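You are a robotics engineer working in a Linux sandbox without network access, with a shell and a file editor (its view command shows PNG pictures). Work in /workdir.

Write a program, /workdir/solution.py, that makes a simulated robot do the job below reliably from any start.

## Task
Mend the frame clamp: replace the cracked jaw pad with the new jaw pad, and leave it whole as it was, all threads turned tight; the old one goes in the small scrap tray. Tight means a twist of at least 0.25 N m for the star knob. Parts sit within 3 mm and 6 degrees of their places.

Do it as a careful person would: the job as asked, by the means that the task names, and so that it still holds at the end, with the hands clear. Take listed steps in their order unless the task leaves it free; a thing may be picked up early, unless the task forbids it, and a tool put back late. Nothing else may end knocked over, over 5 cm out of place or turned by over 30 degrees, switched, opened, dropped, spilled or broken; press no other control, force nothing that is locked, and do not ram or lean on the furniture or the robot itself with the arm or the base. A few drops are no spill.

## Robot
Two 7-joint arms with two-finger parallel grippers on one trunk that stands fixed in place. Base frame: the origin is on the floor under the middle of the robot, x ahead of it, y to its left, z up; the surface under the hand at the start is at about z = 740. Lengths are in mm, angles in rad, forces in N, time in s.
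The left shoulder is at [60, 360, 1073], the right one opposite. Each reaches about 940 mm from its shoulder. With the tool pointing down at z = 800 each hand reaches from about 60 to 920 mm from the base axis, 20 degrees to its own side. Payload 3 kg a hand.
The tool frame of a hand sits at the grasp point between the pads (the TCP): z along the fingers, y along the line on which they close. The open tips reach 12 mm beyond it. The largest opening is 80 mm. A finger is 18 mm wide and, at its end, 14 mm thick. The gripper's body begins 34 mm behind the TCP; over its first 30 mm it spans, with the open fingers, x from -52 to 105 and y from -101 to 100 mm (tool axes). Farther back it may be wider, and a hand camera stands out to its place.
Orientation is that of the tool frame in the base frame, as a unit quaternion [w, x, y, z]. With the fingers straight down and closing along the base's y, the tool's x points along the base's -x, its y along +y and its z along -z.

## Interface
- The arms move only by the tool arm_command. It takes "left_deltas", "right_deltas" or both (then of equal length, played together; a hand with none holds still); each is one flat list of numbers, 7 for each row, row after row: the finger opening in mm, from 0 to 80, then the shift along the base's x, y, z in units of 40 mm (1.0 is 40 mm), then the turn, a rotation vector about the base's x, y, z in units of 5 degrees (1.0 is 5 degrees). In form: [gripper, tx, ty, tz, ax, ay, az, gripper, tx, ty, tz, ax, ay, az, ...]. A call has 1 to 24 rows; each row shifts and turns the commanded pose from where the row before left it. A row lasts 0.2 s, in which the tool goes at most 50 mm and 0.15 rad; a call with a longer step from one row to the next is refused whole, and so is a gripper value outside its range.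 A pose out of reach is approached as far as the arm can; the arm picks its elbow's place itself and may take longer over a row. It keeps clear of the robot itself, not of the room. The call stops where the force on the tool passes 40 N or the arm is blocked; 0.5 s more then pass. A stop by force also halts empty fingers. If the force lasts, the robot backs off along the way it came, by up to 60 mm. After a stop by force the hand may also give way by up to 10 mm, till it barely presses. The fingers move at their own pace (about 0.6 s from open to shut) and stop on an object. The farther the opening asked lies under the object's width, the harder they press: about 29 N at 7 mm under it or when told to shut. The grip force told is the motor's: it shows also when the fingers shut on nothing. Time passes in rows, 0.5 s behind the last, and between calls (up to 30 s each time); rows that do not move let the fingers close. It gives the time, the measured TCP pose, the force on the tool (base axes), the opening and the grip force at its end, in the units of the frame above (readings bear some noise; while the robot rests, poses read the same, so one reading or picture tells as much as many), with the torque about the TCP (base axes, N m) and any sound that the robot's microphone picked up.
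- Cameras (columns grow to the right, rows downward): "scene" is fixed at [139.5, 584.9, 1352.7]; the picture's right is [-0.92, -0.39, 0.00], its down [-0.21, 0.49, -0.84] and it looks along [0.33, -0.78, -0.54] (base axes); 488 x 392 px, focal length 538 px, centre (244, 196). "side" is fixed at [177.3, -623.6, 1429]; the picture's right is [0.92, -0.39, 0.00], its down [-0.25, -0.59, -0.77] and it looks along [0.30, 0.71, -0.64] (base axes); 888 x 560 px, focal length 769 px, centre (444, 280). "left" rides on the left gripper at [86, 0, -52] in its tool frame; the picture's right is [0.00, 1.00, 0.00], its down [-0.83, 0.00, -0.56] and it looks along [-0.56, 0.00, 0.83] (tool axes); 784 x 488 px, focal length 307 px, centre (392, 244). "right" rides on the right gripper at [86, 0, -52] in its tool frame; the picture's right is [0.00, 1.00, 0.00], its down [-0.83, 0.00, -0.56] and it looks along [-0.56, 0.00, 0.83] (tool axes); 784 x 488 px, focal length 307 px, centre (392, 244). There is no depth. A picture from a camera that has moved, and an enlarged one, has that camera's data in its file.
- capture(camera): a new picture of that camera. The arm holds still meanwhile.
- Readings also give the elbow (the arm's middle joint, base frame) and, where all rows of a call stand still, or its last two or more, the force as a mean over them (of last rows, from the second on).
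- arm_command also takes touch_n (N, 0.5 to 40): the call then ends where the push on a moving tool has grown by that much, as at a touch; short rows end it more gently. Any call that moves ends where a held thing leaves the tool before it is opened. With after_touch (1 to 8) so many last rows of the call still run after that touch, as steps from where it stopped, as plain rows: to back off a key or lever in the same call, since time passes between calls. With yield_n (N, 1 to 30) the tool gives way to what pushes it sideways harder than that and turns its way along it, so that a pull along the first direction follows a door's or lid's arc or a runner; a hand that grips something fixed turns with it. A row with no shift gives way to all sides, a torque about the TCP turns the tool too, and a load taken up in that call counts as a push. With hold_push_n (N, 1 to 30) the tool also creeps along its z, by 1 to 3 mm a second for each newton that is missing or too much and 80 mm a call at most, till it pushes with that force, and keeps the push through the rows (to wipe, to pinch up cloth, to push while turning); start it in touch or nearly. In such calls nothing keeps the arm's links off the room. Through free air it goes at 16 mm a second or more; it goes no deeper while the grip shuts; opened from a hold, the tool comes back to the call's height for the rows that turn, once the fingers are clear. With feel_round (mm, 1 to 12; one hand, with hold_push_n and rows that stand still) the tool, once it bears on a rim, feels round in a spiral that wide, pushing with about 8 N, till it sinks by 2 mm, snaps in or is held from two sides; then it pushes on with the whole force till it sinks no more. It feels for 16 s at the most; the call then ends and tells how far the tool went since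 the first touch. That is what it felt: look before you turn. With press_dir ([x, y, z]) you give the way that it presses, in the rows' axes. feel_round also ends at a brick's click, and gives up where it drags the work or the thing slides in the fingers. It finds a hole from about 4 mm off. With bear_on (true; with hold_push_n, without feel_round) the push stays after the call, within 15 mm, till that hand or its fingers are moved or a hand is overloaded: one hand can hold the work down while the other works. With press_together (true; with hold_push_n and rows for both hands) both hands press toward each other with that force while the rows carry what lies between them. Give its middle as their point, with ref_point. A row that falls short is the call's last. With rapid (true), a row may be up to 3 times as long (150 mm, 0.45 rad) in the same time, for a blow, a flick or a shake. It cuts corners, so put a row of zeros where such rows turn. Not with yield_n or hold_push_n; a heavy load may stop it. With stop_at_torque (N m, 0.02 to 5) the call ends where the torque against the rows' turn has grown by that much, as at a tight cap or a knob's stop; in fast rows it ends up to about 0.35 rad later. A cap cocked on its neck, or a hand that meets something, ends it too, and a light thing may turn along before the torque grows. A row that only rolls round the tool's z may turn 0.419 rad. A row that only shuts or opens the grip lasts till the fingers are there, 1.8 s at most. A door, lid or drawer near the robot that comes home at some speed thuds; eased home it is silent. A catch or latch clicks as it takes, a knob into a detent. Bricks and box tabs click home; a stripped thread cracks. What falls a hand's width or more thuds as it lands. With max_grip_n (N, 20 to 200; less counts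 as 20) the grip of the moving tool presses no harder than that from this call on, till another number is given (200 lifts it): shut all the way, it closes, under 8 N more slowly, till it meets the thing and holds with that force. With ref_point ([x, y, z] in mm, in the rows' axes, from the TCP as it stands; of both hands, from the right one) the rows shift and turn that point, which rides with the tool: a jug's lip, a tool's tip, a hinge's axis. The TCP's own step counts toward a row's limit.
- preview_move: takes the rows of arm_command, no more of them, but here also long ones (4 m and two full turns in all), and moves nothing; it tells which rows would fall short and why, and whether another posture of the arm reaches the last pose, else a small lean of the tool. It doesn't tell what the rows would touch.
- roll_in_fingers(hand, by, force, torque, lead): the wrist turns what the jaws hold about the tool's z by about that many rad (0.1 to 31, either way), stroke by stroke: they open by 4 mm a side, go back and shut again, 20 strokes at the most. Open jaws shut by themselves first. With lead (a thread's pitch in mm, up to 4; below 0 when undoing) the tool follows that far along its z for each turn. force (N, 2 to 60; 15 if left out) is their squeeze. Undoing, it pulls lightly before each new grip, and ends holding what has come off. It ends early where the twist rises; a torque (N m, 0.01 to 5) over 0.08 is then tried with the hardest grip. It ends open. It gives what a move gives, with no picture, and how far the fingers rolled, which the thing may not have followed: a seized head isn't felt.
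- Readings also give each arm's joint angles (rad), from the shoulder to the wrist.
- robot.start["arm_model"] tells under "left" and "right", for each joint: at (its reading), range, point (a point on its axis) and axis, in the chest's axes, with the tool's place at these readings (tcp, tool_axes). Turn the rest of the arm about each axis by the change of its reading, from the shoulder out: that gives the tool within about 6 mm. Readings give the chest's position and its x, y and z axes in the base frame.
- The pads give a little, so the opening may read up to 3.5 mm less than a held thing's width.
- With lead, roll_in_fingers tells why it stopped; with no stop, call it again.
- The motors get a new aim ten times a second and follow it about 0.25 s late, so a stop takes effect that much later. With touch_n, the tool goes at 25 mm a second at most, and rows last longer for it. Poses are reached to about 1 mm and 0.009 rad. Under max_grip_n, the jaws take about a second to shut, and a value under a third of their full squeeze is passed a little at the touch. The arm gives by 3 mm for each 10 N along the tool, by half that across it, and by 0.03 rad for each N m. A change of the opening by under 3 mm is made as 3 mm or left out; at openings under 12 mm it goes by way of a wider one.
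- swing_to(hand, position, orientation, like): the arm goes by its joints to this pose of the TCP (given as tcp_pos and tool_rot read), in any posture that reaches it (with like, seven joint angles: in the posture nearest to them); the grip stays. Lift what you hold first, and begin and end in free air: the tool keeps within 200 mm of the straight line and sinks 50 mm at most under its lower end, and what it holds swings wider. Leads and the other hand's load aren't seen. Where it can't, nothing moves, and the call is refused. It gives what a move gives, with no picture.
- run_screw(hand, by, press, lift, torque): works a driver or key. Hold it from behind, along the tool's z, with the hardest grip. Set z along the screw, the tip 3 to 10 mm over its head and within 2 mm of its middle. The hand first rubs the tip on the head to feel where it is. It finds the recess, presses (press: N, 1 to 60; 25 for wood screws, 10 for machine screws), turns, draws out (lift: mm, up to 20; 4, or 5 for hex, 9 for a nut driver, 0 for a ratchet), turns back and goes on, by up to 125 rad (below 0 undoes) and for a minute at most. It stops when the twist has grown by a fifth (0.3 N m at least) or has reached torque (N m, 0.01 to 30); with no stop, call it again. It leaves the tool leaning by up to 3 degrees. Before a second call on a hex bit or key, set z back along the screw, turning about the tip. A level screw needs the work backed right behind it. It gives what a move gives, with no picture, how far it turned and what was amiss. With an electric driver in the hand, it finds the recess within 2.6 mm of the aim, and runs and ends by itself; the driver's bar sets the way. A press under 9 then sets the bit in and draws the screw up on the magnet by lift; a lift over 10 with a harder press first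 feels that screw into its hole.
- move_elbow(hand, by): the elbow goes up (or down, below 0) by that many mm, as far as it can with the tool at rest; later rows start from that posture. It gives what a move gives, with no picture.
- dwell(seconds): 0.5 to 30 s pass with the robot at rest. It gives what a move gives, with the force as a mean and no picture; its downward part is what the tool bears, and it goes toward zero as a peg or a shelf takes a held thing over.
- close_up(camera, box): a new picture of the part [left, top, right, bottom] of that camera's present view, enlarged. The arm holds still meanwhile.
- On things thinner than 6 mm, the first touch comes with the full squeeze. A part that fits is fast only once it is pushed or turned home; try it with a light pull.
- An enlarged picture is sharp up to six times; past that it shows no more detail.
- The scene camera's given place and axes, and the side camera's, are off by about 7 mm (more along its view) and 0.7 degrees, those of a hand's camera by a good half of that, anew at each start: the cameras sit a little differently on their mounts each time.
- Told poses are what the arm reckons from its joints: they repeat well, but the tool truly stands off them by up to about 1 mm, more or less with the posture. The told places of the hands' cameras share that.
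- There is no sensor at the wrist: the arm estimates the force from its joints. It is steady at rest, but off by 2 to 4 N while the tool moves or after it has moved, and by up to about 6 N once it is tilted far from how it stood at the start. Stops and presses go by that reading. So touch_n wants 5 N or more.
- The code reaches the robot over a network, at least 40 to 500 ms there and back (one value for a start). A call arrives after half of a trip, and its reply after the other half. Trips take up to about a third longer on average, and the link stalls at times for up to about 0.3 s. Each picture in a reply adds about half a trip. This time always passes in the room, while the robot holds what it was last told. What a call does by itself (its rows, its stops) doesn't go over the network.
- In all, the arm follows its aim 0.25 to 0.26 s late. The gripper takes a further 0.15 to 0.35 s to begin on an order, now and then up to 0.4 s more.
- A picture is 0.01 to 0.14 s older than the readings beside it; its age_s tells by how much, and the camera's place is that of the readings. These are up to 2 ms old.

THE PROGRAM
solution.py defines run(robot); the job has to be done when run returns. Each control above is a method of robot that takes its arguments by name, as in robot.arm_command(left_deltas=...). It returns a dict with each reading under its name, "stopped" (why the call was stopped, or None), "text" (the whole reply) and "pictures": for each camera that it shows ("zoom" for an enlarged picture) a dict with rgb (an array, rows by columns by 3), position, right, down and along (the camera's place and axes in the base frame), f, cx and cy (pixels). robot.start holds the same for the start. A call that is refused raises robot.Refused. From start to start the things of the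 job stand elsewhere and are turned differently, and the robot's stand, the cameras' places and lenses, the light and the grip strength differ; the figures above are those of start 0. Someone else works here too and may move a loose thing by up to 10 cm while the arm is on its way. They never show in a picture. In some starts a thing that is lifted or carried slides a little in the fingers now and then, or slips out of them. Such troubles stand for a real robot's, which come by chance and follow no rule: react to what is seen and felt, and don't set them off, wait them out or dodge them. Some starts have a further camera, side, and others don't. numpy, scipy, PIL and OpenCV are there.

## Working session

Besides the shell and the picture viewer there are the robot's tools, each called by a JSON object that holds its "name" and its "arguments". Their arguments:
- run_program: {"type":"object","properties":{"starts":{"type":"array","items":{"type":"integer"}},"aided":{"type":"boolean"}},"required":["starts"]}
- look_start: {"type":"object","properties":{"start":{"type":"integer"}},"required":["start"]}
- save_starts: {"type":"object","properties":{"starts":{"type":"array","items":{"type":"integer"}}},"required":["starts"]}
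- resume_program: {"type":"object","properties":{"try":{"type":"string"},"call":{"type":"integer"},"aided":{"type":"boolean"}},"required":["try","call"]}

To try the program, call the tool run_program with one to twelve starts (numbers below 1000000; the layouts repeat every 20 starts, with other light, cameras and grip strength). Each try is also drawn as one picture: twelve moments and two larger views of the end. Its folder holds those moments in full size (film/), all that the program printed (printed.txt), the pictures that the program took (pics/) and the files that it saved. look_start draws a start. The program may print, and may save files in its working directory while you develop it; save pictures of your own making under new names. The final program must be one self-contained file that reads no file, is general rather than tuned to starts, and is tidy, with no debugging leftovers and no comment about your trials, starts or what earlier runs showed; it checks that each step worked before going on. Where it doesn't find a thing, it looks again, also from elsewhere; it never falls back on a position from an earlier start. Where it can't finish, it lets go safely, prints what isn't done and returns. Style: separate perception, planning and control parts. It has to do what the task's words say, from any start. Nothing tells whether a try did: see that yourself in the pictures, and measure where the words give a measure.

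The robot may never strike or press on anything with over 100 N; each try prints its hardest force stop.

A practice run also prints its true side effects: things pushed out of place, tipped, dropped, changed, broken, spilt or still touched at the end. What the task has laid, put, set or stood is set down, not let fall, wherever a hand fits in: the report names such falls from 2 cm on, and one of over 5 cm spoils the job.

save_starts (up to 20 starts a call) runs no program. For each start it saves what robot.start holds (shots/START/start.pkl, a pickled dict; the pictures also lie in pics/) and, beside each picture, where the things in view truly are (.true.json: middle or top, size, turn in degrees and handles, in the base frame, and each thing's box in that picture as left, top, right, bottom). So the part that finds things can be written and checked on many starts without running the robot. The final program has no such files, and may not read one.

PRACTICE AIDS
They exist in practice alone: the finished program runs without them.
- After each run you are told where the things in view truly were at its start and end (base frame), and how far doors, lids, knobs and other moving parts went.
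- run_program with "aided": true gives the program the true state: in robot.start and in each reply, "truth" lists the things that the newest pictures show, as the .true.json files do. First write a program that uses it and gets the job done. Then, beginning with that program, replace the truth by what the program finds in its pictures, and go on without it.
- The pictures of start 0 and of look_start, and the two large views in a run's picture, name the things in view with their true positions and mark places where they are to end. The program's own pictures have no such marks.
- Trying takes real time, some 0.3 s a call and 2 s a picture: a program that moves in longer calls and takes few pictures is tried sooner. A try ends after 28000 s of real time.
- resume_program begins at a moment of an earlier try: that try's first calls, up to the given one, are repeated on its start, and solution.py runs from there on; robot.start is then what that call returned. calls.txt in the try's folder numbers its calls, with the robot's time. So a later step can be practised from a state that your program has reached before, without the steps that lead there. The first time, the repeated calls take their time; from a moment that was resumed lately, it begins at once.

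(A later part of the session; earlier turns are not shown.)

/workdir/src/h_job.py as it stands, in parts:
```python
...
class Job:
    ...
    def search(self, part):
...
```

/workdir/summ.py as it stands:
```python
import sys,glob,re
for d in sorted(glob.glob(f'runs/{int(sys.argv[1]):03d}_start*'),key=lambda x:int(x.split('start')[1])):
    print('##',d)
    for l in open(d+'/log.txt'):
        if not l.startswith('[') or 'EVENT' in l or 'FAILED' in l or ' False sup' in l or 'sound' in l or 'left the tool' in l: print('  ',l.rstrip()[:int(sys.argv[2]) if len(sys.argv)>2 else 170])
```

{"name": "run_program", "arguments": {"starts": [1,2,3,4,8,14,16,17,18,19], "aided": true}}

```text
start 1: the program ran to its end; ended at 466 s after 274 calls; force stops 0; side effects: none; picture: runs/023_start1/film.png
truly, at the start (base frame, mm): new jaw pad middle [392.0, 4.0, 764.0], turned 26.0 degrees; clamp upper jaw middle [490.0, -17.0, 810.0], turned -90.0 degrees; thrust washer middle [490.0, -31.0, 822.0], turned -90.0 degrees; star knob middle [489.0, -31.0, 839.0], turned -90.0 degrees; cracked jaw pad middle [490.0, 20.0, 784.0], turned -90.0 degrees; clamp scrap top [520.0, -235.0, 753.0], turned -90.0 degrees; frame clamp leaflet middle [743.0, 68.0, 873.0], turned -95.0 degrees; small scrap tray middle [520.0, -235.0, 763.0], turned -90.0 degrees; folded green t-shirt middle [674.0, -544.0, 769.0], turned -89.0 degrees; folded green t-shirt middle [691.0, -539.0, 749.0], turned -91.0 degrees; clamp lower jaw middle [490.0, -53.0, 792.0], turned -90.0 degrees; green crew t-shirt middle [644.0, 509.0, 797.0], its own corners (two of the hem, then the upper outer ends) [[552.0, 545.0, 746.0], [591.0, 515.0, 745.0], [536.0, 420.0, 754.0], [555.0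, 480.0, 745.0]], the middle of its top edge [682.0, 504.0, 841.0], 11% lying open; frame clamp kit board middle [445.0, -30.0, 751.0], turned -90.0 degrees
truly, at the end (base frame, mm): new jaw pad middle [491.0, 21.0, 784.0], turned 90.0 degrees; clamp upper jaw middle [491.0, -16.0, 810.0], turned -91.0 degrees; thrust washer middle [490.0, -32.0, 822.0], turned -91.0 degrees; star knob middle [490.0, -32.0, 839.0], turned -12.0 degrees; cracked jaw pad middle [522.0, -233.0, 768.0], turned -135.0 degrees; clamp scrap top [520.0, -235.0, 753.0], turned -90.0 degrees; green crew t-shirt middle [644.0, 509.0, 797.0], its own corners (two of the hem, then the upper outer ends) [[552.0, 545.0, 746.0], [591.0, 515.0, 745.0], [536.0, 420.0, 754.0], [555.0, 480.0, 745.0]], the middle of its top edge [682.0, 504.0, 841.0], 11% lying open; shirt basket middle [640.0, 510.0, 762.0], turned 90.0 degrees; folded green t-shirt middle [674.0, -544.0, 769.0], turned -89.0 degrees; folded green t-shirt middle [691.0, -539.0, 749.0], turned -91.0 degrees; small scrap tray middle [520.0, -235.0, 763.0], turned -90.0 degrees
The clamp is mended and the cracked pad is in the scrap tray.

start 2: the program ran to its end; ended at 526 s after 271 calls; force stops 0; side effects: none; picture: runs/023_start2/film.png
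truly, at the start (base frame, mm): new jaw pad middle [497.0, 148.0, 764.0], turned 159.0 degrees; clamp upper jaw middle [590.0, -67.0, 810.0], turned -90.0 degrees; thrust washer middle [590.0, -81.0, 822.0], turned -90.0 degrees; star knob middle [589.0, -81.0, 839.0], turned -90.0 degrees; cracked jaw pad middle [590.0, -30.0, 784.0], turned -90.0 degrees; clamp scrap top [620.0, -285.0, 753.0], turned -90.0 degrees; small scrap tray middle [620.0, -285.0, 763.0], turned -90.0 degrees; clamp lower jaw middle [590.0, -103.0, 792.0], turned -90.0 degrees; frame clamp kit board middle [545.0, -80.0, 751.0], turned -90.0 degrees; green crew t-shirt middle [744.0, 459.0, 797.0], its own corners (two of the hem, then the upper outer ends) [[652.0, 495.0, 746.0], [691.0, 465.0, 745.0], [636.0, 370.0, 754.0], [655.0, 430.0, 745.0]], the middle of its top edge [782.0, 454.0, 841.0], 11% lying open
truly, at the end (base frame, mm): new jaw pad middle [590.0, -29.0, 784.0], turned 89.0 degrees; clamp upper jaw middle [590.0, -67.0, 810.0], turned -90.0 degrees; thrust washer middle [589.0, -82.0, 822.0], turned -82.0 degrees; star knob middle [590.0, -83.0, 839.0], turned -11.0 degrees; cracked jaw pad middle [620.0, -284.0, 768.0], turned -45.0 degrees; clamp scrap top [620.0, -285.0, 753.0], turned -90.0 degrees
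The clamp is mended and the cracked pad is in the scrap tray.

start 3: the program ran to its end; ended at 516 s after 287 calls; force stops 0; side effects: none; picture: runs/023_start3/film.png
truly, at the start (base frame, mm): new jaw pad middle [374.0, 173.0, 764.0], turned -135.0 degrees; clamp upper jaw middle [490.0, -17.0, 810.0], turned -90.0 degrees; thrust washer middle [490.0, -31.0, 822.0], turned -90.0 degrees; star knob middle [489.0, -31.0, 839.0], turned -90.0 degrees; cracked jaw pad middle [490.0, 20.0, 784.0], turned -90.0 degrees; clamp scrap top [520.0, -235.0, 753.0], turned -90.0 degrees; small scrap tray middle [520.0, -235.0, 763.0], turned -90.0 degrees; green crew t-shirt middle [644.0, 509.0, 797.0], its own corners (two of the hem, then the upper outer ends) [[553.0, 545.0, 746.0], [592.0, 515.0, 745.0], [537.0, 420.0, 754.0], [555.0, 480.0, 745.0]], the middle of its top edge [682.0, 504.0, 841.0], 11% lying open; folded green t-shirt middle [674.0, -544.0, 769.0], turned -89.0 degrees; clamp lower jaw middle [490.0, -53.0, 792.0], turned -90.0 degrees; folded green t-shirt middle [691.0, -539.0, 749.0], turned -91.0 degrees; frame clamp leaflet middle [741.0, 18.0, 873.0], turned -93.0 degrees; shirt basket middle [640.0, 510.0, 762.0], turned 90.0 degrees; frame clamp kit board middle [445.0, -30.0, 751.0], turned -90.0 degrees
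truly, at the end (base frame, mm): new jaw pad middle [491.0, 18.0, 784.0], turned -91.0 degrees; clamp upper jaw middle [490.0, -18.0, 810.0], turned -91.0 degrees; thrust washer middle [490.0, -33.0, 822.0], turned -85.0 degrees; star knob middle [490.0, -33.0, 839.0], turned -11.0 degrees; cracked jaw pad middle [521.0, -235.0, 768.0], turned -135.0 degrees; clamp scrap top [520.0, -235.0, 753.0], turned -90.0 degrees; green crew t-shirt middle [644.0, 509.0, 797.0], its own corners (two of the hem, then the upper outer ends) [[553.0, 545.0, 746.0], [592.0, 515.0, 745.0], [537.0, 420.0, 754.0], [555.0, 480.0, 745.0]], the middle of its top edge [682.0, 504.0, 841.0], 11% lying open; shirt basket middle [640.0, 510.0, 762.0], turned 90.0 degrees; folded green t-shirt middle [674.0, -544.0, 769.0], turned -89.0 degrees; folded green t-shirt middle [691.0, -539.0, 749.0], turned -91.0 degrees; small scrap tray middle [520.0, -235.0, 763.0], turned -90.0 degrees
The clamp is mended and the cracked pad is in the scrap tray.

start 4: the program ran to its end; ended at 443 s after 288 calls; force stops 0; side effects: none; picture: runs/023_start4/film.png
truly, at the start (base frame, mm): new jaw pad middle [475.0, 110.0, 764.0], turned 75.0 degrees; clamp upper jaw middle [540.0, 133.0, 810.0], turned -90.0 degrees; thrust washer middle [540.0, 119.0, 822.0], turned -90.0 degrees; star knob middle [538.0, 119.0, 839.0], turned -90.0 degrees; cracked jaw pad middle [540.0, 170.0, 784.0], turned -90.0 degrees; clamp scrap top [570.0, -85.0, 753.0], turned -90.0 degrees; small scrap tray middle [570.0, -85.0, 763.0], turned -90.0 degrees; clamp lower jaw middle [540.0, 97.0, 792.0], turned -90.0 degrees; frame clamp kit board middle [495.0, 120.0, 751.0], turned -90.0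 degrees; frame clamp leaflet middle [813.0, 40.0, 873.0], turned -91.0 degrees
truly, at the end (base frame, mm): new jaw pad middle [541.0, 170.0, 784.0], turned 90.0 degrees; clamp upper jaw middle [539.0, 133.0, 810.0], turned -90.0 degrees; thrust washer middle [540.0, 119.0, 822.0], turned -90.0 degrees; star knob middle [541.0, 117.0, 839.0], turned 38.0 degrees; cracked jaw pad middle [571.0, -84.0, 768.0], turned -45.0 degrees; clamp scrap top [570.0, -85.0, 753.0], turned -90.0 degrees; green crew t-shirt middle [694.0, 659.0, 797.0], its own corners (two of the hem, then the upper outer ends) [[602.0, 695.0, 746.0], [641.0, 665.0, 745.0], [586.0, 570.0, 754.0], [605.0, 630.0, 745.0]], the middle of its top edge [732.0, 654.0, 841.0], 11% lying open
The clamp is mended and the cracked pad is in the scrap tray.

start 8: the program ran to its end; ended at 1451 s after 750 calls; force stops 0; side effects: none; picture: runs/023_start8/film.png
truly, at the start (base frame, mm): new jaw pad middle [484.0, 210.0, 764.0], turned -127.0 degrees; clamp upper jaw middle [490.0, 83.0, 810.0], turned -90.0 degrees; thrust washer middle [490.0, 69.0, 822.0], turned -90.0 degrees; star knob middle [488.0, 69.0, 839.0], turned -90.0 degrees; cracked jaw pad middle [490.0, 120.0, 784.0], turned -90.0 degrees; clamp scrap top [520.0, -135.0, 753.0], turned -90.0 degrees; small scrap tray middle [520.0, -135.0, 763.0], turned -90.0 degrees; frame clamp leaflet middle [771.0, -7.0, 873.0], turned -101.0 degrees; folded green t-shirt middle [674.0, -444.0, 769.0], turned -89.0 degrees; clamp lower jaw middle [490.0, 47.0, 792.0], turned -90.0 degrees; folded green t-shirt middle [691.0, -439.0, 749.0], turned -91.0 degrees; frame clamp kit board middle [445.0, 70.0, 751.0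], turned -90.0 degrees
truly, at the end (base frame, mm): new jaw pad middle [490.0, 119.0, 784.0], turned -90.0 degrees; clamp upper jaw middle [490.0, 83.0, 810.0], turned -90.0 degrees; thrust washer middle [490.0, 69.0, 822.0], turned -29.0 degrees; star knob middle [489.0, 68.0, 839.0], turned -35.0 degrees; cracked jaw pad middle [520.0, -136.0, 768.0], turned -120.0 degrees; clamp scrap top [520.0, -135.0, 753.0], turned -90.0 degrees; green crew t-shirt middle [644.0, 609.0, 797.0], its own corners (two of the hem, then the upper outer ends) [[552.0, 645.0, 746.0], [591.0, 615.0, 745.0], [536.0, 520.0, 754.0], [555.0, 580.0, 745.0]], the middle of its top edge [682.0, 604.0, 841.0], 11% lying open; folded green t-shirt middle [674.0, -444.0, 769.0], turned -89.0 degrees; shirt basket middle [640.0, 610.0, 762.0], turned 90.0 degrees; folded green t-shirt middle [691.0, -439.0, 749.0], turned -91.0 degrees
Trying again: the fingers did not shut on the thrust washer.
Trying again: the left hand was stopped on its way.
Trying again: the upper jaw does not go into its place.
Trying again: the fingers met something on their way to the upper jaw.
Trying again: the upper jaw does not go into its place.
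Trying again: the upper jaw does not go into its place.
Trying again: the upper jaw does not go into its place.
Trying again: the upper jaw does not go into its place.
Trying again: the upper jaw does not go into its place.
Trying again: the upper jaw does not go into its place.
The clamp is mended and the cracked pad is in the scrap tray.

start 14: the program ran to its end; ended at 546 s after 323 calls; force stops 0; side effects: none; picture: runs/023_start14/film.png
truly, at the start (base frame, mm): new jaw pad middle [640.0, 149.0, 764.0], turned -147.0 degrees; clamp upper jaw middle [640.0, -67.0, 810.0], turned -90.0 degrees; thrust washer middle [640.0, -81.0, 822.0], turned -90.0 degrees; star knob middle [639.0, -81.0, 839.0], turned -90.0 degrees; cracked jaw pad middle [640.0, -30.0, 784.0], turned -90.0 degrees; clamp scrap top [670.0, -285.0, 753.0], turned -90.0 degrees; small scrap tray middle [670.0, -285.0, 763.0], turned -90.0 degrees; clamp lower jaw middle [640.0, -103.0, 792.0], turned -90.0 degrees; frame clamp kit board middle [595.0, -80.0, 751.0], turned -90.0 degrees; green crew t-shirt middle [794.0, 459.0, 797.0], its own corners (two of the hem, then the upper outer ends) [[702.0, 495.0, 746.0], [741.0, 465.0, 745.0], [686.0, 370.0, 754.0], [705.0, 430.0, 745.0]], the middle of its top edge [832.0, 454.0, 841.0], 11% lying open; shirt basket middle [790.0, 460.0, 762.0], turned 90.0 degrees
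truly, at the end (base frame, mm): new jaw pad middle [640.0, -29.0, 784.0], turned 89.0 degrees; clamp upper jaw middle [639.0, -66.0, 810.0], turned -90.0 degrees; thrust washer middle [640.0, -81.0, 822.0], turned -92.0 degrees; star knob middle [640.0, -82.0, 839.0], turned -4.0 degrees; cracked jaw pad middle [668.0, -284.0, 768.0], turned -135.0 degrees; clamp scrap top [670.0, -285.0, 753.0], turned -90.0 degrees
The clamp is mended and the cracked pad is in the scrap tray.

start 16: the program ran to its end; ended at 442 s after 272 calls; force stops 0; side effects: none; picture: runs/023_start16/film.png
truly, at the start (base frame, mm): new jaw pad middle [517.0, 179.0, 764.0], turned -17.0 degrees; clamp upper jaw middle [590.0, 33.0, 810.0], turned -90.0 degrees; thrust washer middle [590.0, 19.0, 822.0], turned -90.0 degrees; star knob middle [589.0, 19.0, 839.0], turned -90.0 degrees; cracked jaw pad middle [590.0, 70.0, 784.0], turned -90.0 degrees; clamp scrap top [620.0, -185.0, 753.0], turned -90.0 degrees; small scrap tray middle [620.0, -185.0, 763.0], turned -90.0 degrees; folded green t-shirt middle [774.0, -494.0, 769.0], turned -89.0 degrees; clamp lower jaw middle [590.0, -3.0, 792.0], turned -90.0 degrees; folded green t-shirt middle [791.0, -489.0, 749.0], turned -91.0 degrees; frame clamp kit board middle [545.0, 20.0, 751.0], turned -90.0 degrees; frame clamp leaflet middle [847.0, 16.0, 873.0], turned -87.0 degrees
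truly, at the end (base frame, mm): new jaw pad middle [590.0, 71.0, 784.0], turned -90.0 degrees; clamp upper jaw middle [590.0, 35.0, 810.0], turned -91.0 degrees; thrust washer middle [590.0, 20.0, 822.0], turned -93.0 degrees; star knob middle [590.0, 18.0, 839.0], turned 1.0 degrees; cracked jaw pad middle [621.0, -184.0, 768.0], turned -135.0 degrees; clamp scrap top [620.0, -185.0, 753.0], turned -90.0 degrees
The clamp is mended and the cracked pad is in the scrap tray.

start 17: the program ran to its end; ended at 514 s after 280 calls; force stops 0; side effects: none; picture: runs/023_start17/film.png
truly, at the start (base frame, mm): new jaw pad middle [511.0, -1.0, 764.0], turned 3.0 degrees; clamp upper jaw middle [590.0, -67.0, 810.0], turned -90.0 degrees; thrust washer middle [590.0, -81.0, 822.0], turned -90.0 degrees; star knob middle [589.0, -81.0, 839.0], turned -90.0 degrees; cracked jaw pad middle [590.0, -30.0, 784.0], turned -90.0 degrees; clamp scrap top [620.0, -285.0, 753.0], turned -90.0 degrees; small scrap tray middle [620.0, -285.0, 763.0], turned -90.0 degrees; clamp lower jaw middle [590.0, -103.0, 792.0], turned -90.0 degrees; frame clamp leaflet middle [882.0, -77.0, 873.0], turned -102.0 degrees; frame clamp kit board middle [545.0, -80.0, 751.0], turned -90.0 degrees; green crew t-shirt middle [744.0, 459.0, 797.0], its own corners (two of the hem, then the upper outer ends) [[652.0, 495.0, 746.0], [691.0, 465.0, 745.0], [636.0, 370.0, 754.0], [655.0, 430.0, 745.0]], the middle of its top edge [782.0, 454.0, 841.0], 11% lying open; shirt basket middle [740.0, 460.0, 762.0], turned 90.0 degrees
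truly, at the end (base frame, mm): new jaw pad middle [590.0, -29.0, 784.0], turned -90.0 degrees; clamp upper jaw middle [590.0, -67.0, 810.0], turned -90.0 degrees; thrust washer middle [590.0, -81.0, 822.0], turned -91.0 degrees; star knob middle [590.0, -82.0, 839.0], turned -9.0 degrees; cracked jaw pad middle [618.0, -283.0, 768.0], turned -45.0 degrees; clamp scrap top [620.0, -285.0, 753.0], turned -90.0 degrees
The clamp is mended and the cracked pad is in the scrap tray.

start 18: the program ran to its end; ended at 446 s after 271 calls; force stops 0; side effects: none; picture: runs/023_start18/film.png
truly, at the start (base frame, mm): new jaw pad middle [522.0, 157.0, 764.0], turned -134.0 degrees; clamp upper jaw middle [540.0, 33.0, 810.0], turned -90.0 degrees; thrust washer middle [540.0, 19.0, 822.0], turned -90.0 degrees; star knob middle [539.0, 19.0, 839.0], turned -90.0 degrees; cracked jaw pad middle [540.0, 70.0, 784.0], turned -90.0 degrees; clamp scrap top [570.0, -185.0, 753.0], turned -90.0 degrees; small scrap tray middle [570.0, -185.0, 763.0], turned -90.0 degrees; frame clamp leaflet middle [791.0, 52.0, 873.0], turned -91.0 degrees; clamp lower jaw middle [540.0, -3.0, 792.0], turned -90.0 degrees; frame clamp kit board middle [495.0, 20.0, 751.0], turned -90.0 degrees; green crew t-shirt middle [694.0, 559.0, 797.0], its own corners (two of the hem, then the upper outer ends) [[602.0, 595.0, 746.0], [641.0, 565.0, 745.0], [586.0, 470.0, 754.0], [605.0, 530.0, 745.0]], the middle of its top edge [732.0, 554.0, 841.0], 11% lying open; shirt basket middle [690.0, 560.0, 762.0], turned 90.0 degrees
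truly, at the end (base frame, mm): new jaw pad middle [540.0, 71.0, 784.0], turned -91.0 degrees; clamp upper jaw middle [539.0, 34.0, 810.0], turned -89.0 degrees; thrust washer middle [539.0, 19.0, 822.0], turned -93.0 degrees; star knob middle [540.0, 18.0, 839.0], turned -2.0 degrees; cracked jaw pad middle [572.0, -183.0, 768.0], turned -135.0 degrees; clamp scrap top [570.0, -185.0, 753.0], turned -90.0 degrees; green crew t-shirt middle [694.0, 559.0, 797.0], its own corners (two of the hem, then the upper outer ends) [[602.0, 595.0, 746.0], [641.0, 565.0, 745.0], [586.0, 470.0, 754.0], [605.0, 530.0, 745.0]], the middle of its top edge [732.0, 554.0, 841.0], 11% lying open
The clamp is mended and the cracked pad is in the scrap tray.

start 19: the program ran to its end; ended at 444 s after 273 calls; force stops 0; side effects: none; picture: runs/023_start19/film.png
truly, at the start (base frame, mm): new jaw pad middle [488.0, 169.0, 764.0], turned -56.0 degrees; clamp upper jaw middle [490.0, -17.0, 810.0], turned -90.0 degrees; thrust washer middle [490.0, -31.0, 822.0], turned -90.0 degrees; star knob middle [489.0, -31.0, 839.0], turned -90.0 degrees; cracked jaw pad middle [490.0, 20.0, 784.0], turned -90.0 degrees; clamp scrap top [520.0, -235.0, 753.0], turned -90.0 degrees; small scrap tray middle [520.0, -235.0, 763.0], turned -90.0 degrees; green crew t-shirt middle [644.0, 509.0, 797.0], its own corners (two of the hem, then the upper outer ends) [[552.0, 545.0, 746.0], [591.0, 515.0, 745.0], [536.0, 420.0, 754.0], [555.0, 480.0, 745.0]], the middle of its top edge [682.0, 504.0, 841.0], 11% lying open; clamp lower jaw middle [490.0, -53.0, 792.0], turned -90.0 degrees; shirt basket middle [640.0, 510.0, 762.0], turned 90.0 degrees; folded green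 t-shirt middle [674.0, -544.0, 769.0], turned -89.0 degrees; frame clamp leaflet middle [775.0, -83.0, 873.0], turned -88.0 degrees; folded green t-shirt middle [691.0, -539.0, 749.0], turned -91.0 degrees; frame clamp kit board middle [445.0, -30.0, 751.0], turned -90.0 degrees
truly, at the end (base frame, mm): new jaw pad middle [491.0, 21.0, 784.0], turned -91.0 degrees; clamp upper jaw middle [489.0, -17.0, 810.0], turned -90.0 degrees; thrust washer middle [489.0, -32.0, 822.0], turned -90.0 degrees; star knob middle [489.0, -32.0, 839.0], turned -13.0 degrees; cracked jaw pad middle [521.0, -234.0, 768.0], turned -135.0 degrees; clamp scrap top [520.0, -235.0, 753.0], turned -90.0 degrees; green crew t-shirt middle [644.0, 509.0, 797.0], its own corners (two of the hem, then the upper outer ends) [[552.0, 545.0, 746.0], [591.0, 515.0, 745.0], [536.0, 420.0, 754.0], [555.0, 480.0, 745.0]], the middle of its top edge [682.0, 504.0, 841.0], 11% lying open; shirt basket middle [640.0, 510.0, 762.0], turned 90.0 degrees; folded green t-shirt middle [674.0, -544.0, 769.0], turned -89.0 degrees; folded green t-shirt middle [691.0, -539.0, 749.0], turned -91.0 degrees; small scrap tray middle [520.0, -235.0, 763.0], turned -90.0 degrees
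The clamp is mended and the cracked pad is in the scrap tray.
```

```bash
cd /workdir && python3 summ.py 23 150 | grep -v "^ *The clamp" | head -70; grep -h "nip " runs/023_start*/log.txt
```

```text
## runs/023_start1
## runs/023_start2
## runs/023_start3
   [216] EVENT slide upper jaw [-0.76  0.    5.44] [-0.05 -0.08  0.2 ]
## runs/023_start4
   [185] EVENT slide upper jaw [-0.29 -0.02  3.14] [-0.01  0.06 -0.13]
## runs/023_start8
   [171] EVENT clamp upper jaw [489.0, 82.0, 810.0] t0 -> [498.0, 82.0, 813.0] t9 yaw -95.0
   [171] EVENT thrust washer [489.0, 68.0, 822.0] t0 -> [496.0, 68.0, 826.0] t9 yaw -100.0
   [171] EVENT cracked jaw pad [490.0, 119.0, 784.0] t0 -> [493.0, 119.0, 788.0] t9 yaw -92.0
   [171] EVENT clamp lower jaw [490.0, 47.0, 792.0] t0 -> [491.0, 47.0, 796.0] t9 yaw -92.0
   [174] EVENT slide star knob [-0.23  0.05 16.3 ] [ 0.33 -0.1  -0.07]
   Trying again: the fingers did not shut on the thrust washer.
   [222] EVENT v26-29 examine thrust washer at [499.02  68.46 751.5 ] True sup [0.88] [499.02  67.71 825.03] yaw -9.2 lean 171.6 | true-est [-0.02  0.29 
   [290] EVENT cracked jaw pad [494.0, 119.0, 788.0] t9 -> [492.0, 119.0, 786.0] t1 yaw -90.0
   [290] EVENT clamp lower jaw [495.0, 47.0, 796.0] t9 -> [491.0, 47.0, 792.0] t0 yaw -90.0
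   [296]    c149 {} p=[507.6, -24.2, 886.5] w=30.3 F=[-0.8, 1.1, 2.4] T=[-0.22, 0.08, 0.06] stop=row 6 (left held thing left the tool; the comman
   Trying again: the left hand was stopped on its way.
   [296] EVENT lost cracked jaw pad at [507.86 -24.58 886.54] w 30.3
   [296] EVENT landed cracked jaw pad [547.0, 4.0, 764.0] t180 yaw -131.0
   [317] EVENT v41-44 examine cracked jaw pad at [547.9    0.98 763.5 ] True sup [0.51] [546.66   2.84 762.81] yaw 49.3 lean 178.7 | true-est [0.34 1.16 
   [406] EVENT clamp upper jaw [340.0, 49.0, 758.0] t0 -> [328.0, -6.0, 758.0] t0 yaw -105.0
   [411]   v55 held upper jaw FAILED [0.31]
   [416]   v56 held upper jaw FAILED [0.42]
   [418]   v57 held upper jaw FAILED [0.42]
   [426]   v58 held upper jaw FAILED [0.4]
   [434]   v59 held upper jaw FAILED [0.41]
   [442]   v60 held upper jaw FAILED [0.4]
   [450]   v61 held upper jaw FAILED [0.39]
   [458]   v62 held upper jaw FAILED [0.42]
   [466]   v63 held upper jaw FAILED [0.34]
   [474]   v64 held upper jaw FAILED [0.43]
   Trying again: the upper jaw does not go into its place.
   [484]   v65 held upper jaw FAILED [0.44]
   [494]   v66 confirm upper jaw False sup [0.36] like -1.00 None
   [512] EVENT v68-71 examine upper jaw at [334.49   5.14 757.5 ] True sup [0.42] [330.57 -10.66 758.38] yaw 76.2 lean 0.3 | true-est [ -3.57 -14.34  -0.
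   Trying again: the fingers met something on their way to the upper jaw.
   [573] EVENT v74-77 examine upper jaw at [334.48   5.96 757.5 ] True sup [0.4] [331.27  -7.43 757.19] yaw 76.2 lean 0.5 | true-est [ -4.27 -17.57   0.8
   [614]   v79 held upper jaw FAILED [0.39]
   [619]   v80 held upper jaw FAILED [0.43]
   [629]   v82 held upper jaw FAILED [0.42]
   [636]   v83 held upper jaw FAILED [0.43]
   [643]   v84 held upper jaw FAILED [0.48]
   [651]   v85 held upper jaw FAILED [0.37]
   [658]   v86 held upper jaw FAILED [0.39]
   [672]   v88 held upper jaw FAILED [0.43]
   Trying again: the upper jaw does not go into its place.
   [682]   v89 held upper jaw FAILED [0.42]
   [691]   v90 confirm upper jaw False sup [0.48] like -1.00 None
   [710] EVENT v92-95 examine upper jaw at [343.47  41.34 757.5 ] True sup [0.42] [339.56  27.48 757.87] yaw 75.0 lean 0.6 | true-est [ -4.56 -16.48   0.
   [751]   v97 held upper jaw FAILED [0.39]
   [755]   v98 held upper jaw FAILED [0.48]
   [779]   v102 held upper jaw FAILED [0.44]
   [786]   v103 held upper jaw FAILED [0.43]
   [794]   v104 held upper jaw FAILED [0.43]
   [801]   v105 held upper jaw FAILED [0.49]
   [808]   v106 held upper jaw FAILED [0.43]
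   Trying again: the upper jaw does not go into its place.
   [818]   v107 held upper jaw FAILED [0.38]
   [837]   v110 held upper jaw FAILED [0.39]
   [842]   v111 held upper jaw FAILED [0.42]
   [844]   v112 held upper jaw FAILED [0.4]
   [851]   v113 held upper jaw FAILED [0.39]
   [858]   v114 held upper jaw FAILED [0.41]
   [866]   v115 held upper jaw FAILED [0.43]
   [873]   v116 held upper jaw FAILED [0.39]
   [880]   v117 held upper jaw FAILED [0.38]
   [887]   v118 held upper jaw FAILED [0.42]
   [894]   v119 held upper jaw FAILED [0.43]
   Trying again: the upper jaw does not go into its place.
[454]   nip True idle 0.06 T 0.71 w 45.8 rise -0.19
[534]   nip True idle 0.01 T 0.70 w 45.6 rise -0.16
[430]   nip True idle -0.06 T 0.67 w 45.6 rise -0.11
[500]   nip True idle 0.06 T 0.68 w 45.8 rise -0.19
[434]   nip True idle 0.09 T 0.64 w 45.6 rise -0.18
[432]   nip True idle 0.12 T 0.92 w 45.6 rise -0.24
[512]   nip True idle -0.1 T 0.83 w 45.5 rise -0.19
[503]   nip True idle -0.03 T 0.48 w 45.9 rise -0.19
[432]   nip True idle 0.21 T 0.80 w 45.9 rise -0.23
[1437]   nip True idle -0.11 T 0.74 w 45.9 rise -0.17
```

```bash
cd /workdir && awk -F'[][]' '$2>=120 && $2<=230' runs/023_start8/log.txt | cut -c1-230
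```

```text
[126]   free False z 849.0 F [-0.9  0.7 -0.9]
[131]   v18 confirm star knob True sup [0.93] like 0.95 [487.82  67.88 843.79] yaw -172.4 lean 0.0 | true-est [ 1.18 -0.88  0.21] yaw -10.0 tilt 0
[141]   free False z 849.8 F [-0.7  2.8 -1.9]
[146]   v19 confirm star knob True sup [0.93] like 0.95 [489.99  69.42 844.65] yaw 79.9 lean 0.0 | true-est [-1.99 -0.42  0.35] yaw -118.0 tilt 0
[155]   free False z 850.3 F [-0.4  2.7 -1.4]
[160]   v20 confirm star knob True sup [0.94] like 0.93 [491.15  67.7  845.52] yaw -29.2 lean 0.0 | true-est [-0.15  2.3   0.48] yaw 133.0 tilt 0
[168]   free True z 855.2 F [ 0.  -0.5 -0.9]
[169]   v21 held star knob sup [0.94] w 45.6 change [ 0.43  0.09 -0.24] rot [-0.02  0.06  0.17] [487.86  67.23 849.73] yaw -136.5 lean 0.1 | true-est [ 2.14 -0.23  0.27] yaw 25.0 tilt 0
[171] == put star knob board (after call 89)
[171]   put plan board->board [401.57  70.32 767.95] tilt 0 part tilt 0 cpu 0.2
[171] EVENT clamp upper jaw [489.0, 82.0, 810.0] t0 -> [498.0, 82.0, 813.0] t9 yaw -95.0
[171] EVENT thrust washer [489.0, 68.0, 822.0] t0 -> [496.0, 68.0, 826.0] t9 yaw -100.0
[171] EVENT cracked jaw pad [490.0, 119.0, 784.0] t0 -> [493.0, 119.0, 788.0] t9 yaw -92.0
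[171] EVENT clamp lower jaw [490.0, 47.0, 792.0] t0 -> [491.0, 47.0, 796.0] t9 yaw -92.0
[174] EVENT slide star knob [-0.23  0.05 16.3 ] [ 0.33 -0.1  -0.07]
[174]   v22 held star knob sup [0.88] w 44.9 change [-0.23  0.05 16.3 ] rot [ 0.33 -0.1  -0.07] [399.74  69.15 789.4 ] yaw 165.2 lean 0.3 | true-est [ 0.26 -1.15  0.6 ] yaw -33.0 tilt 0
[174]   put plan board->board [401.45 168.13 784.48] tilt 0 part tilt 0 cpu 0.2
[182]    c93 {'touch_n': 7.0} p=[401.8, 168.1, 784.0] w=44.9 F=[0.6, 1.2, 0.6] T=[-0.23, 0.19, -0.02] stop=row 14 (left force on the tool changed by as muc 
[182]   lower to [401.45 168.13 784.48] yaw -72 tilt 0.3 short -0.40 off [ 0.48 -0.49] F [0.6 1.2 0.6]
[186]   v23 confirm star knob True sup [0.93] like 0.93 [399.65 169.31 762.44] yaw 89.8 lean 0.3 | true-est [-1.65 -0.31  0.56] yaw -108.0 tilt 0
[186] == take thrust washer board (after call 96)
[186]   grip left [489.96  68.85 832.05] yaw -90 tilt 0 open 46 cost 1.3 cpu 0.5
[188]   v24 base 0.61 [490.36  69.04 748.5 ] 89.50
[188]   v24 confirm thrust washer True sup [0.55] like 0.83 [496.48  65.54 821.55] yaw 94.5 lean 1.3 | true-est [-0.48  2.46  4.45] yaw -100.0 tilt 9
[188]   grip left [496.72  65.56 832.41] yaw -86 tilt 1 open 46 cost 1.7 cpu 0.6
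[195]   lower to [496.72  65.56 832.41] yaw -86 tilt 1.2 short 0.04 off [0.24 0.1 ] F [-0.1 -0.3  2.2]
[203] == recover (after call 102)
[206] == search thrust washer (after call 104)
[222] EVENT v26-29 examine thrust washer at [499.02  68.46 751.5 ] True sup [0.88] [499.02  67.71 825.03] yaw -9.2 lean 171.6 | true-est [-0.02  0.29 -0.03] yaw -97.0 tilt 9 cpu 6.7
[222] == take thrust washer board (after call 113)
[222]   grip left [499.02  67.63 835.53] yaw -174 tilt 0 open 46 cost 3.6 cpu 1.0
```

```bash
cd /workdir && awk -F'[][]' '$2>=385 && $2<=418' runs/023_start8/log.txt | cut -c1-230; cat mm.py
```

```text
[386]   v50 held new jaw pad sup [0.84] w 37.7 change [ 0.89 -0.1  -0.19] rot [-0.12 -0.16  0.1 ] [484.43 209.93 763.67] yaw 52.7 lean 0.2 | true-est [-0.43  0.07  0.33] yaw -127.0 tilt 0
[388] == put new jaw pad seat (after call 181)
[388]   put plan seat->seat [491.2  118.58 793.7 ] tilt 0 part tilt 0 cpu 0.0
[390]   v51 held new jaw pad sup [0.77] w 37.7 change [ 0.22 -0.01 -0.18] rot [-0.01  0.01 -0.01] [490.9  118.92 848.93] yaw 89.9 lean 0.1 | true-est [0.1  0.08 0.07] yaw -90.0 tilt 0
[390]   v51 base 0.73 [490.71  68.88 748.49] 90.30
[390] == insert new jaw pad (after call 183)
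[390]   put plan seat->seat [490.54 118.9  793.7 ] tilt 0 part tilt 0 cpu 0.0
[393]   v52 held new jaw pad sup [0.78] w 37.7 change [ 0.19 -0.01 -0.17] rot [ 0.15  0.18 -0.  ] [489.88 120.05 799.01] yaw 90.2 lean 0.3 | true-est [ 0.12 -0.05 -0.01] yaw -90.0 tilt 0
[393]   put plan seat->seat [490.5  119.01 793.73] tilt 0 part tilt 0 cpu 0.0
[398]    c187 {'touch_n': 7.0} p=[490.6, 119.5, 793.7] w=37.7 F=[1.0, 0.3, 0.6] T=[-0.13, 0.23, -0.12] stop=row 12 (left force on the tool changed by as muc 
[398]   lower to [490.5  119.01 793.73] yaw -90 tilt 0.0 short -0.01 off [0.3  0.07] F [1.  0.3 0.6]
[401]   v53 base 0.67 [490.32  68.74 748.49] 90.01
[401]   v53 confirm new jaw pad True sup [0.84] like 0.92 [490.38 119.54 783.34] yaw 90.1 lean 0.5 | true-est [0.62 0.46 0.66] yaw -90.0 tilt 0
[401] == take upper jaw seat (after call 190)
[401]   grip left [339.41  49.04 762.49] yaw -105 tilt 0 open 60 cost 0.1 cpu 0.1
[404]   v54 confirm upper jaw True sup [0.86] like 0.95 [339.69  48.7  757.51] yaw 75.0 lean 0.0 | true-est [0.31 0.3  0.49] yaw -105.0 tilt 0
[404]   grip left [339.71  48.77 762.51] yaw -105 tilt 0 open 60 cost 0.1 cpu 0.1
[406] EVENT clamp upper jaw [340.0, 49.0, 758.0] t0 -> [328.0, -6.0, 758.0] t0 yaw -105.0
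[410]   lower to [339.71  48.77 762.51] yaw -105 tilt 0.0 short 0.05 off [-0.02  0.03] F [-1.3 -1.4  0.1]
[411]   v55 held upper jaw FAILED [0.31]
[413] == put upper jaw seat (after call 197)
[413]   put plan seat->seat [490.32  83.02 815.06] tilt 0 part tilt 0 cpu 0.0
[416]   v56 held upper jaw FAILED [0.42]
[416]   v56 base 0.60 [489.91  68.91 748.5 ] 90.29
[416] == insert upper jaw (after call 199)
[416]   put plan seat->seat [489.83  83.19 815.06] tilt 0 part tilt 0 cpu 0.0
[418]   v57 held upper jaw FAILED [0.42]
[418]   put plan seat->seat [489.83  83.19 815.06] tilt 0 part tilt 0 cpu 0.0
import sys,numpy as np,cv2
# mm.py out cols scale files...
out,cols,sc=sys.argv[1],int(sys.argv[2]),float(sys.argv[3])
ims=[cv2.imread(f) for f in sys.argv[4:]]
h,w=ims[0].shape[:2]; h=int(h*sc); w=int(w*sc)
ims=[cv2.resize(i,(w,h),interpolation=cv2.INTER_AREA if sc<1 else cv2.INTER_CUBIC) for i in ims]
for i,f in zip(ims,sys.argv[4:]): cv2.putText(i,'/'.join(f.split('/')[-3:])[-40:],(3,14),0,0.45,(0,255,255),1)
while len(ims)%cols: ims.append(np.zeros_like(ims[0]))
cv2.imwrite(out,np.vstack([np.hstack(ims[i:i+cols]) for i in range(0,len(ims),cols)]))
```

```bash
cd /workdir && python3 - <<'EOF'
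import glob,re,collections,numpy as np
d=collections.defaultdict(list)
for f in glob.glob('runs/02[0-3]_start*/log.txt'):
    if '023_start8' in f: continue
    for l in open(f):
        m=re.search(r'v\d+ (held|confirm) (.*?) (?:True )?sup \[([\d.]+)\]',l)
        if m: d[m[1],m[2]].append(float(m[3]))
        m=re.search(r'v\d+ base ([\d.]+)',l)
        if m: d['base',''].append(float(m[1]))
for k in sorted(d): print(k,len(d[k]),np.percentile(d[k],[0,2,10,50,100]).round(2))
EOF
sed -n 84,96p runs/023_start8/calls.txt | cut -c1-260; ls runs/023_start8/film | head -20
python3 mm.py v/a.png 2 0.7 runs/023_start8/o0{20,21,22,24}.jpg
```

```text
('base', '') 185 [0.12 0.44 0.61 0.72 0.96]
('confirm', 'cracked jaw pad') 39 [0.69 0.74 0.79 0.84 0.91]
('confirm', 'new jaw pad') 34 [0.74 0.76 0.77 0.86 0.91]
('confirm', 'new jaw pad False') 1 [0.09 0.09 0.09 0.09 0.09]
('confirm', 'scrap tray') 25 [0.52 0.53 0.59 0.64 0.82]
('confirm', 'star knob') 289 [0.85 0.88 0.9  0.95 0.98]
('confirm', 'thrust washer') 57 [0.92 0.92 0.93 0.95 0.97]
('confirm', 'upper jaw') 59 [0.69 0.71 0.75 0.91 0.97]
('held', 'cracked jaw pad') 28 [0.64 0.67 0.7  0.78 0.9 ]
('held', 'new jaw pad') 53 [0.75 0.75 0.77 0.85 0.95]
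('held', 'star knob') 111 [0.81 0.84 0.87 0.93 0.96]
('held', 'thrust washer') 71 [0.78 0.78 0.83 0.94 0.98]
('held', 'upper jaw') 73 [0.52 0.67 0.84 0.89 0.95]
84 163.1 s arm_command
85 166.4 s arm_command
86 167.8 s arm_command
87 168.9 s arm_command
88 169.3 s close_up
89 171.1 s arm_command
90 174.4 s arm_command
91 174.9 s close_up
92 178.9 s arm_command
93 182.5 s arm_command
94 184.1 s arm_command
95 185.6 s arm_command
96 185.9 s close_up
00_0s.png
01_45s.png
02_94s.png
03_133s.png
04_188s.png
05_274s.png
06_463s.png
07_710s.png
08_880s.png
09_1029s.png
10_1292s.png
11_1451s.png
```

View /workdir/v/a.png

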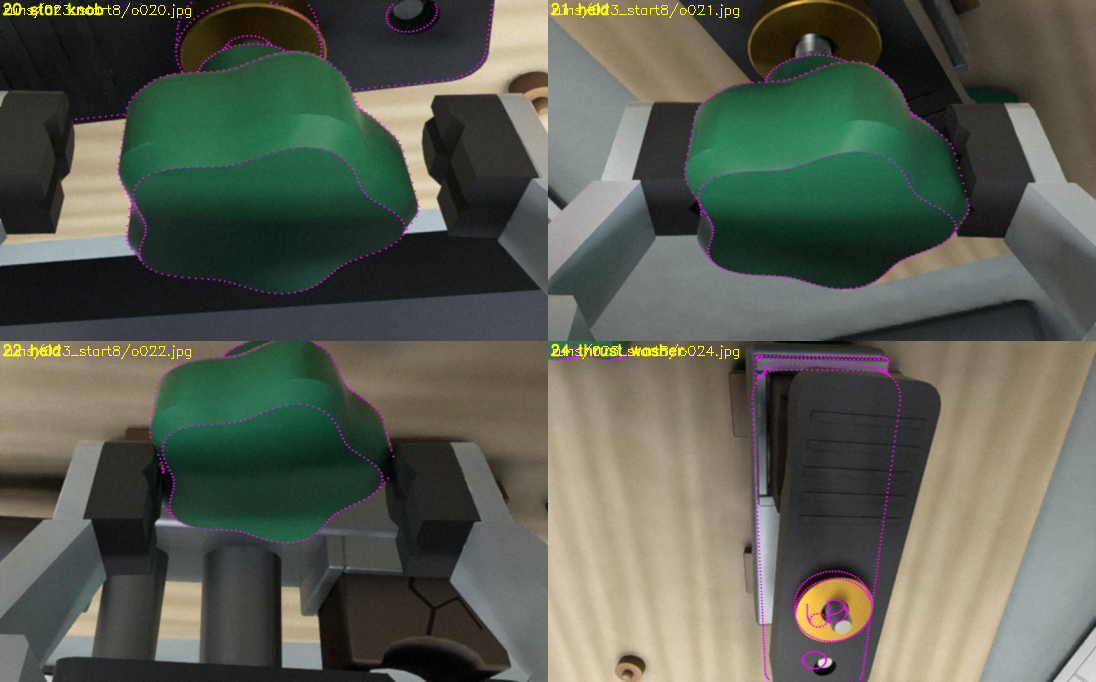

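```bash
cd /workdir && cp solution.py /tmp/sol_keep.py && cat > solution.py <<'EOF'
def run(robot):
    print({k:robot.start[k] for k in ('time_s','left_tcp_pos','left_force','left_grip_width','stopped')})
    r=robot.capture(camera='left'); 
    r2=robot.capture(camera='scene')
    seen={}
    for t in r['truth']+r2['truth']: seen[t['name']]=t
    for n,t in seen.items():
        if 'shirt' not in n: print(n,t.get('centre'),t.get('tilt'),t.get('yaw'))
EOF
```

```text
(no output)
```

{"name": "resume_program", "arguments": {"try": "023_start8", "call": 89, "aided": true}}

```text
start 8: the program ran to its end; ended at 173 s after 2 calls; force stops 0; side effects: clamp knob is still touched; picture: runs/024_start8/film.png
truly, at the start (base frame, mm): new jaw pad middle [484.0, 210.0, 764.0], turned -127.0 degrees; clamp upper jaw middle [490.0, 83.0, 810.0], turned -90.0 degrees; thrust washer middle [490.0, 69.0, 822.0], turned -90.0 degrees; star knob middle [488.0, 69.0, 839.0], turned -90.0 degrees; cracked jaw pad middle [490.0, 120.0, 784.0], turned -90.0 degrees; clamp scrap top [520.0, -135.0, 753.0], turned -90.0 degrees; small scrap tray middle [520.0, -135.0, 763.0], turned -90.0 degrees; frame clamp leaflet middle [771.0, -7.0, 873.0], turned -101.0 degrees; folded green t-shirt middle [674.0, -444.0, 769.0], turned -89.0 degrees; clamp lower jaw middle [490.0, 47.0, 792.0], turned -90.0 degrees; folded green t-shirt middle [691.0, -439.0, 749.0], turned -91.0 degrees; frame clamp kit board middle [445.0, 70.0, 751.0], turned -90.0 degrees
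truly, at the end (base frame, mm): new jaw pad middle [484.0, 210.0, 764.0], turned -127.0 degrees; clamp upper jaw middle [489.0, 82.0, 810.0], turned -89.0 degrees; thrust washer middle [489.0, 68.0, 822.0], turned -90.0 degrees; star knob middle [490.0, 68.0, 846.0], turned 26.0 degrees; cracked jaw pad middle [489.0, 119.0, 784.0], turned -90.0 degrees; clamp scrap top [520.0, -135.0, 753.0], turned -90.0 degrees; clamp lower jaw middle [490.0, 47.0, 792.0], turned -90.0 degrees; frame clamp kit board middle [445.0, 70.0, 751.0], turned -90.0 degrees; small scrap tray middle [520.0, -135.0, 763.0], turned -90.0 degrees; frame clamp leaflet middle [771.0, -7.0, 873.0], turned -101.0 degrees; folded green t-shirt middle [674.0, -444.0, 769.0], turned -89.0 degrees; folded green t-shirt middle [691.0, -439.0, 749.0], turned -91.0 degrees
{'time_s': 171.1, 'left_tcp_pos': [488.0, 70.4, 867.3], 'left_force': [0.5, 1.5, 0.1], 'left_grip_width': 44.9, 'stopped': None}
new jaw pad [484.0, 210.0, 764.0] 0 -127.0
clamp upper jaw [489.0, 82.0, 810.0] 0 -89.0
thrust washer [489.0, 68.0, 822.0] 0 -90.0
star knob [490.0, 68.0, 846.0] 0 26.0
cracked jaw pad [489.0, 119.0, 784.0] 0 -90.0
clamp scrap None None -90.0
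clamp lower jaw [490.0, 47.0, 792.0] 0 -90.0
frame clamp kit board [445.0, 70.0, 751.0] 0 -90.0
small scrap tray [520.0, -135.0, 763.0] 0 -90.0
frame clamp leaflet [771.0, -7.0, 873.0] 0 -101.0
```

```bash
cd /workdir && cat > solution.py <<'EOF'
def run(robot):
    for i in range(7):
        a=robot.arm_command(left_deltas=[35.9,0,0,0.075,0,0,0])
        r=robot.capture(camera='scene')
        seen={t['name']:t for t in r['truth']}
        print(a['left_tcp_pos'],a['left_force'],a['left_grip_width'],[(n[:11],t.get('centre'),t.get('tilt')) for n,t in seen.items() if 'knob' in n or 'lower' in n])
EOF
```

```text
(no output)
```

{"name": "resume_program", "arguments": {"try": "023_start8", "call": 89, "aided": true}}

```text
start 8: the program ran to its end; ended at 184 s after 14 calls; force stops 0; side effects: clamp knob is still touched; picture: runs/025_start8/film.png
truly, at the start (base frame, mm): new jaw pad middle [484.0, 210.0, 764.0], turned -127.0 degrees; clamp upper jaw middle [490.0, 83.0, 810.0], turned -90.0 degrees; thrust washer middle [490.0, 69.0, 822.0], turned -90.0 degrees; star knob middle [488.0, 69.0, 839.0], turned -90.0 degrees; cracked jaw pad middle [490.0, 120.0, 784.0], turned -90.0 degrees; clamp scrap top [520.0, -135.0, 753.0], turned -90.0 degrees; small scrap tray middle [520.0, -135.0, 763.0], turned -90.0 degrees; frame clamp leaflet middle [771.0, -7.0, 873.0], turned -101.0 degrees; folded green t-shirt middle [674.0, -444.0, 769.0], turned -89.0 degrees; clamp lower jaw middle [490.0, 47.0, 792.0], turned -90.0 degrees; folded green t-shirt middle [691.0, -439.0, 749.0], turned -91.0 degrees; frame clamp kit board middle [445.0, 70.0, 751.0], turned -90.0 degrees
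truly, at the end (base frame, mm): new jaw pad middle [484.0, 210.0, 764.0], turned -127.0 degrees; clamp upper jaw middle [488.0, 82.0, 810.0], turned -89.0 degrees; thrust washer middle [489.0, 68.0, 822.0], turned -90.0 degrees; star knob middle [490.0, 68.0, 867.0], turned 26.0 degrees; cracked jaw pad middle [489.0, 119.0, 784.0], turned -90.0 degrees; clamp scrap top [520.0, -135.0, 753.0], turned -90.0 degrees; clamp lower jaw middle [489.0, 47.0, 792.0], turned -90.0 degrees; frame clamp kit board middle [445.0, 70.0, 751.0], turned -90.0 degrees; small scrap tray middle [520.0, -135.0, 763.0], turned -90.0 degrees; frame clamp leaflet middle [771.0, -7.0, 873.0], turned -101.0 degrees; folded green t-shirt middle [674.0, -444.0, 769.0], turned -89.0 degrees; folded green t-shirt middle [691.0, -439.0, 749.0], turned -91.0 degrees
[488.1, 69.9, 870.6] [0.6, 1.4, 1.1] 44.9 [('star knob', [490.0, 67.0, 850.0], 0), ('clamp lower', [489.0, 47.0, 792.0], 0)]
[487.8, 70.1, 872.9] [1.6, 0.5, 0.3] 44.9 [('star knob', [490.0, 68.0, 852.0], 0), ('clamp lower', [489.0, 47.0, 792.0], 0)]
[487.9, 70.1, 875.8] [0.5, 1.6, -0.8] 44.9 [('star knob', [490.0, 68.0, 855.0], 0), ('clamp lower', [489.0, 47.0, 792.0], 0)]
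[487.7, 69.9, 879.3] [0.0, 3.1, 0.1] 44.9 [('star knob', [490.0, 68.0, 858.0], 0), ('clamp lower', [489.0, 47.0, 792.0], 0)]
[487.9, 70.3, 882.9] [-0.5, 1.9, -0.9] 44.9 [('star knob', [490.0, 68.0, 862.0], 0), ('clamp lower', [489.0, 47.0, 792.0], 0)]
[487.7, 70.2, 885.6] [-0.4, 0.9, -0.8] 44.9 [('star knob', [490.0, 68.0, 864.0], 0), ('clamp lower', [489.0, 47.0, 792.0], 0)]
[487.9, 70.2, 888.2] [-0.2, -0.9, -0.7] 44.9 [('star knob', [490.0, 68.0, 867.0], 0), ('clamp lower', [489.0, 47.0, 792.0], 0)]
```

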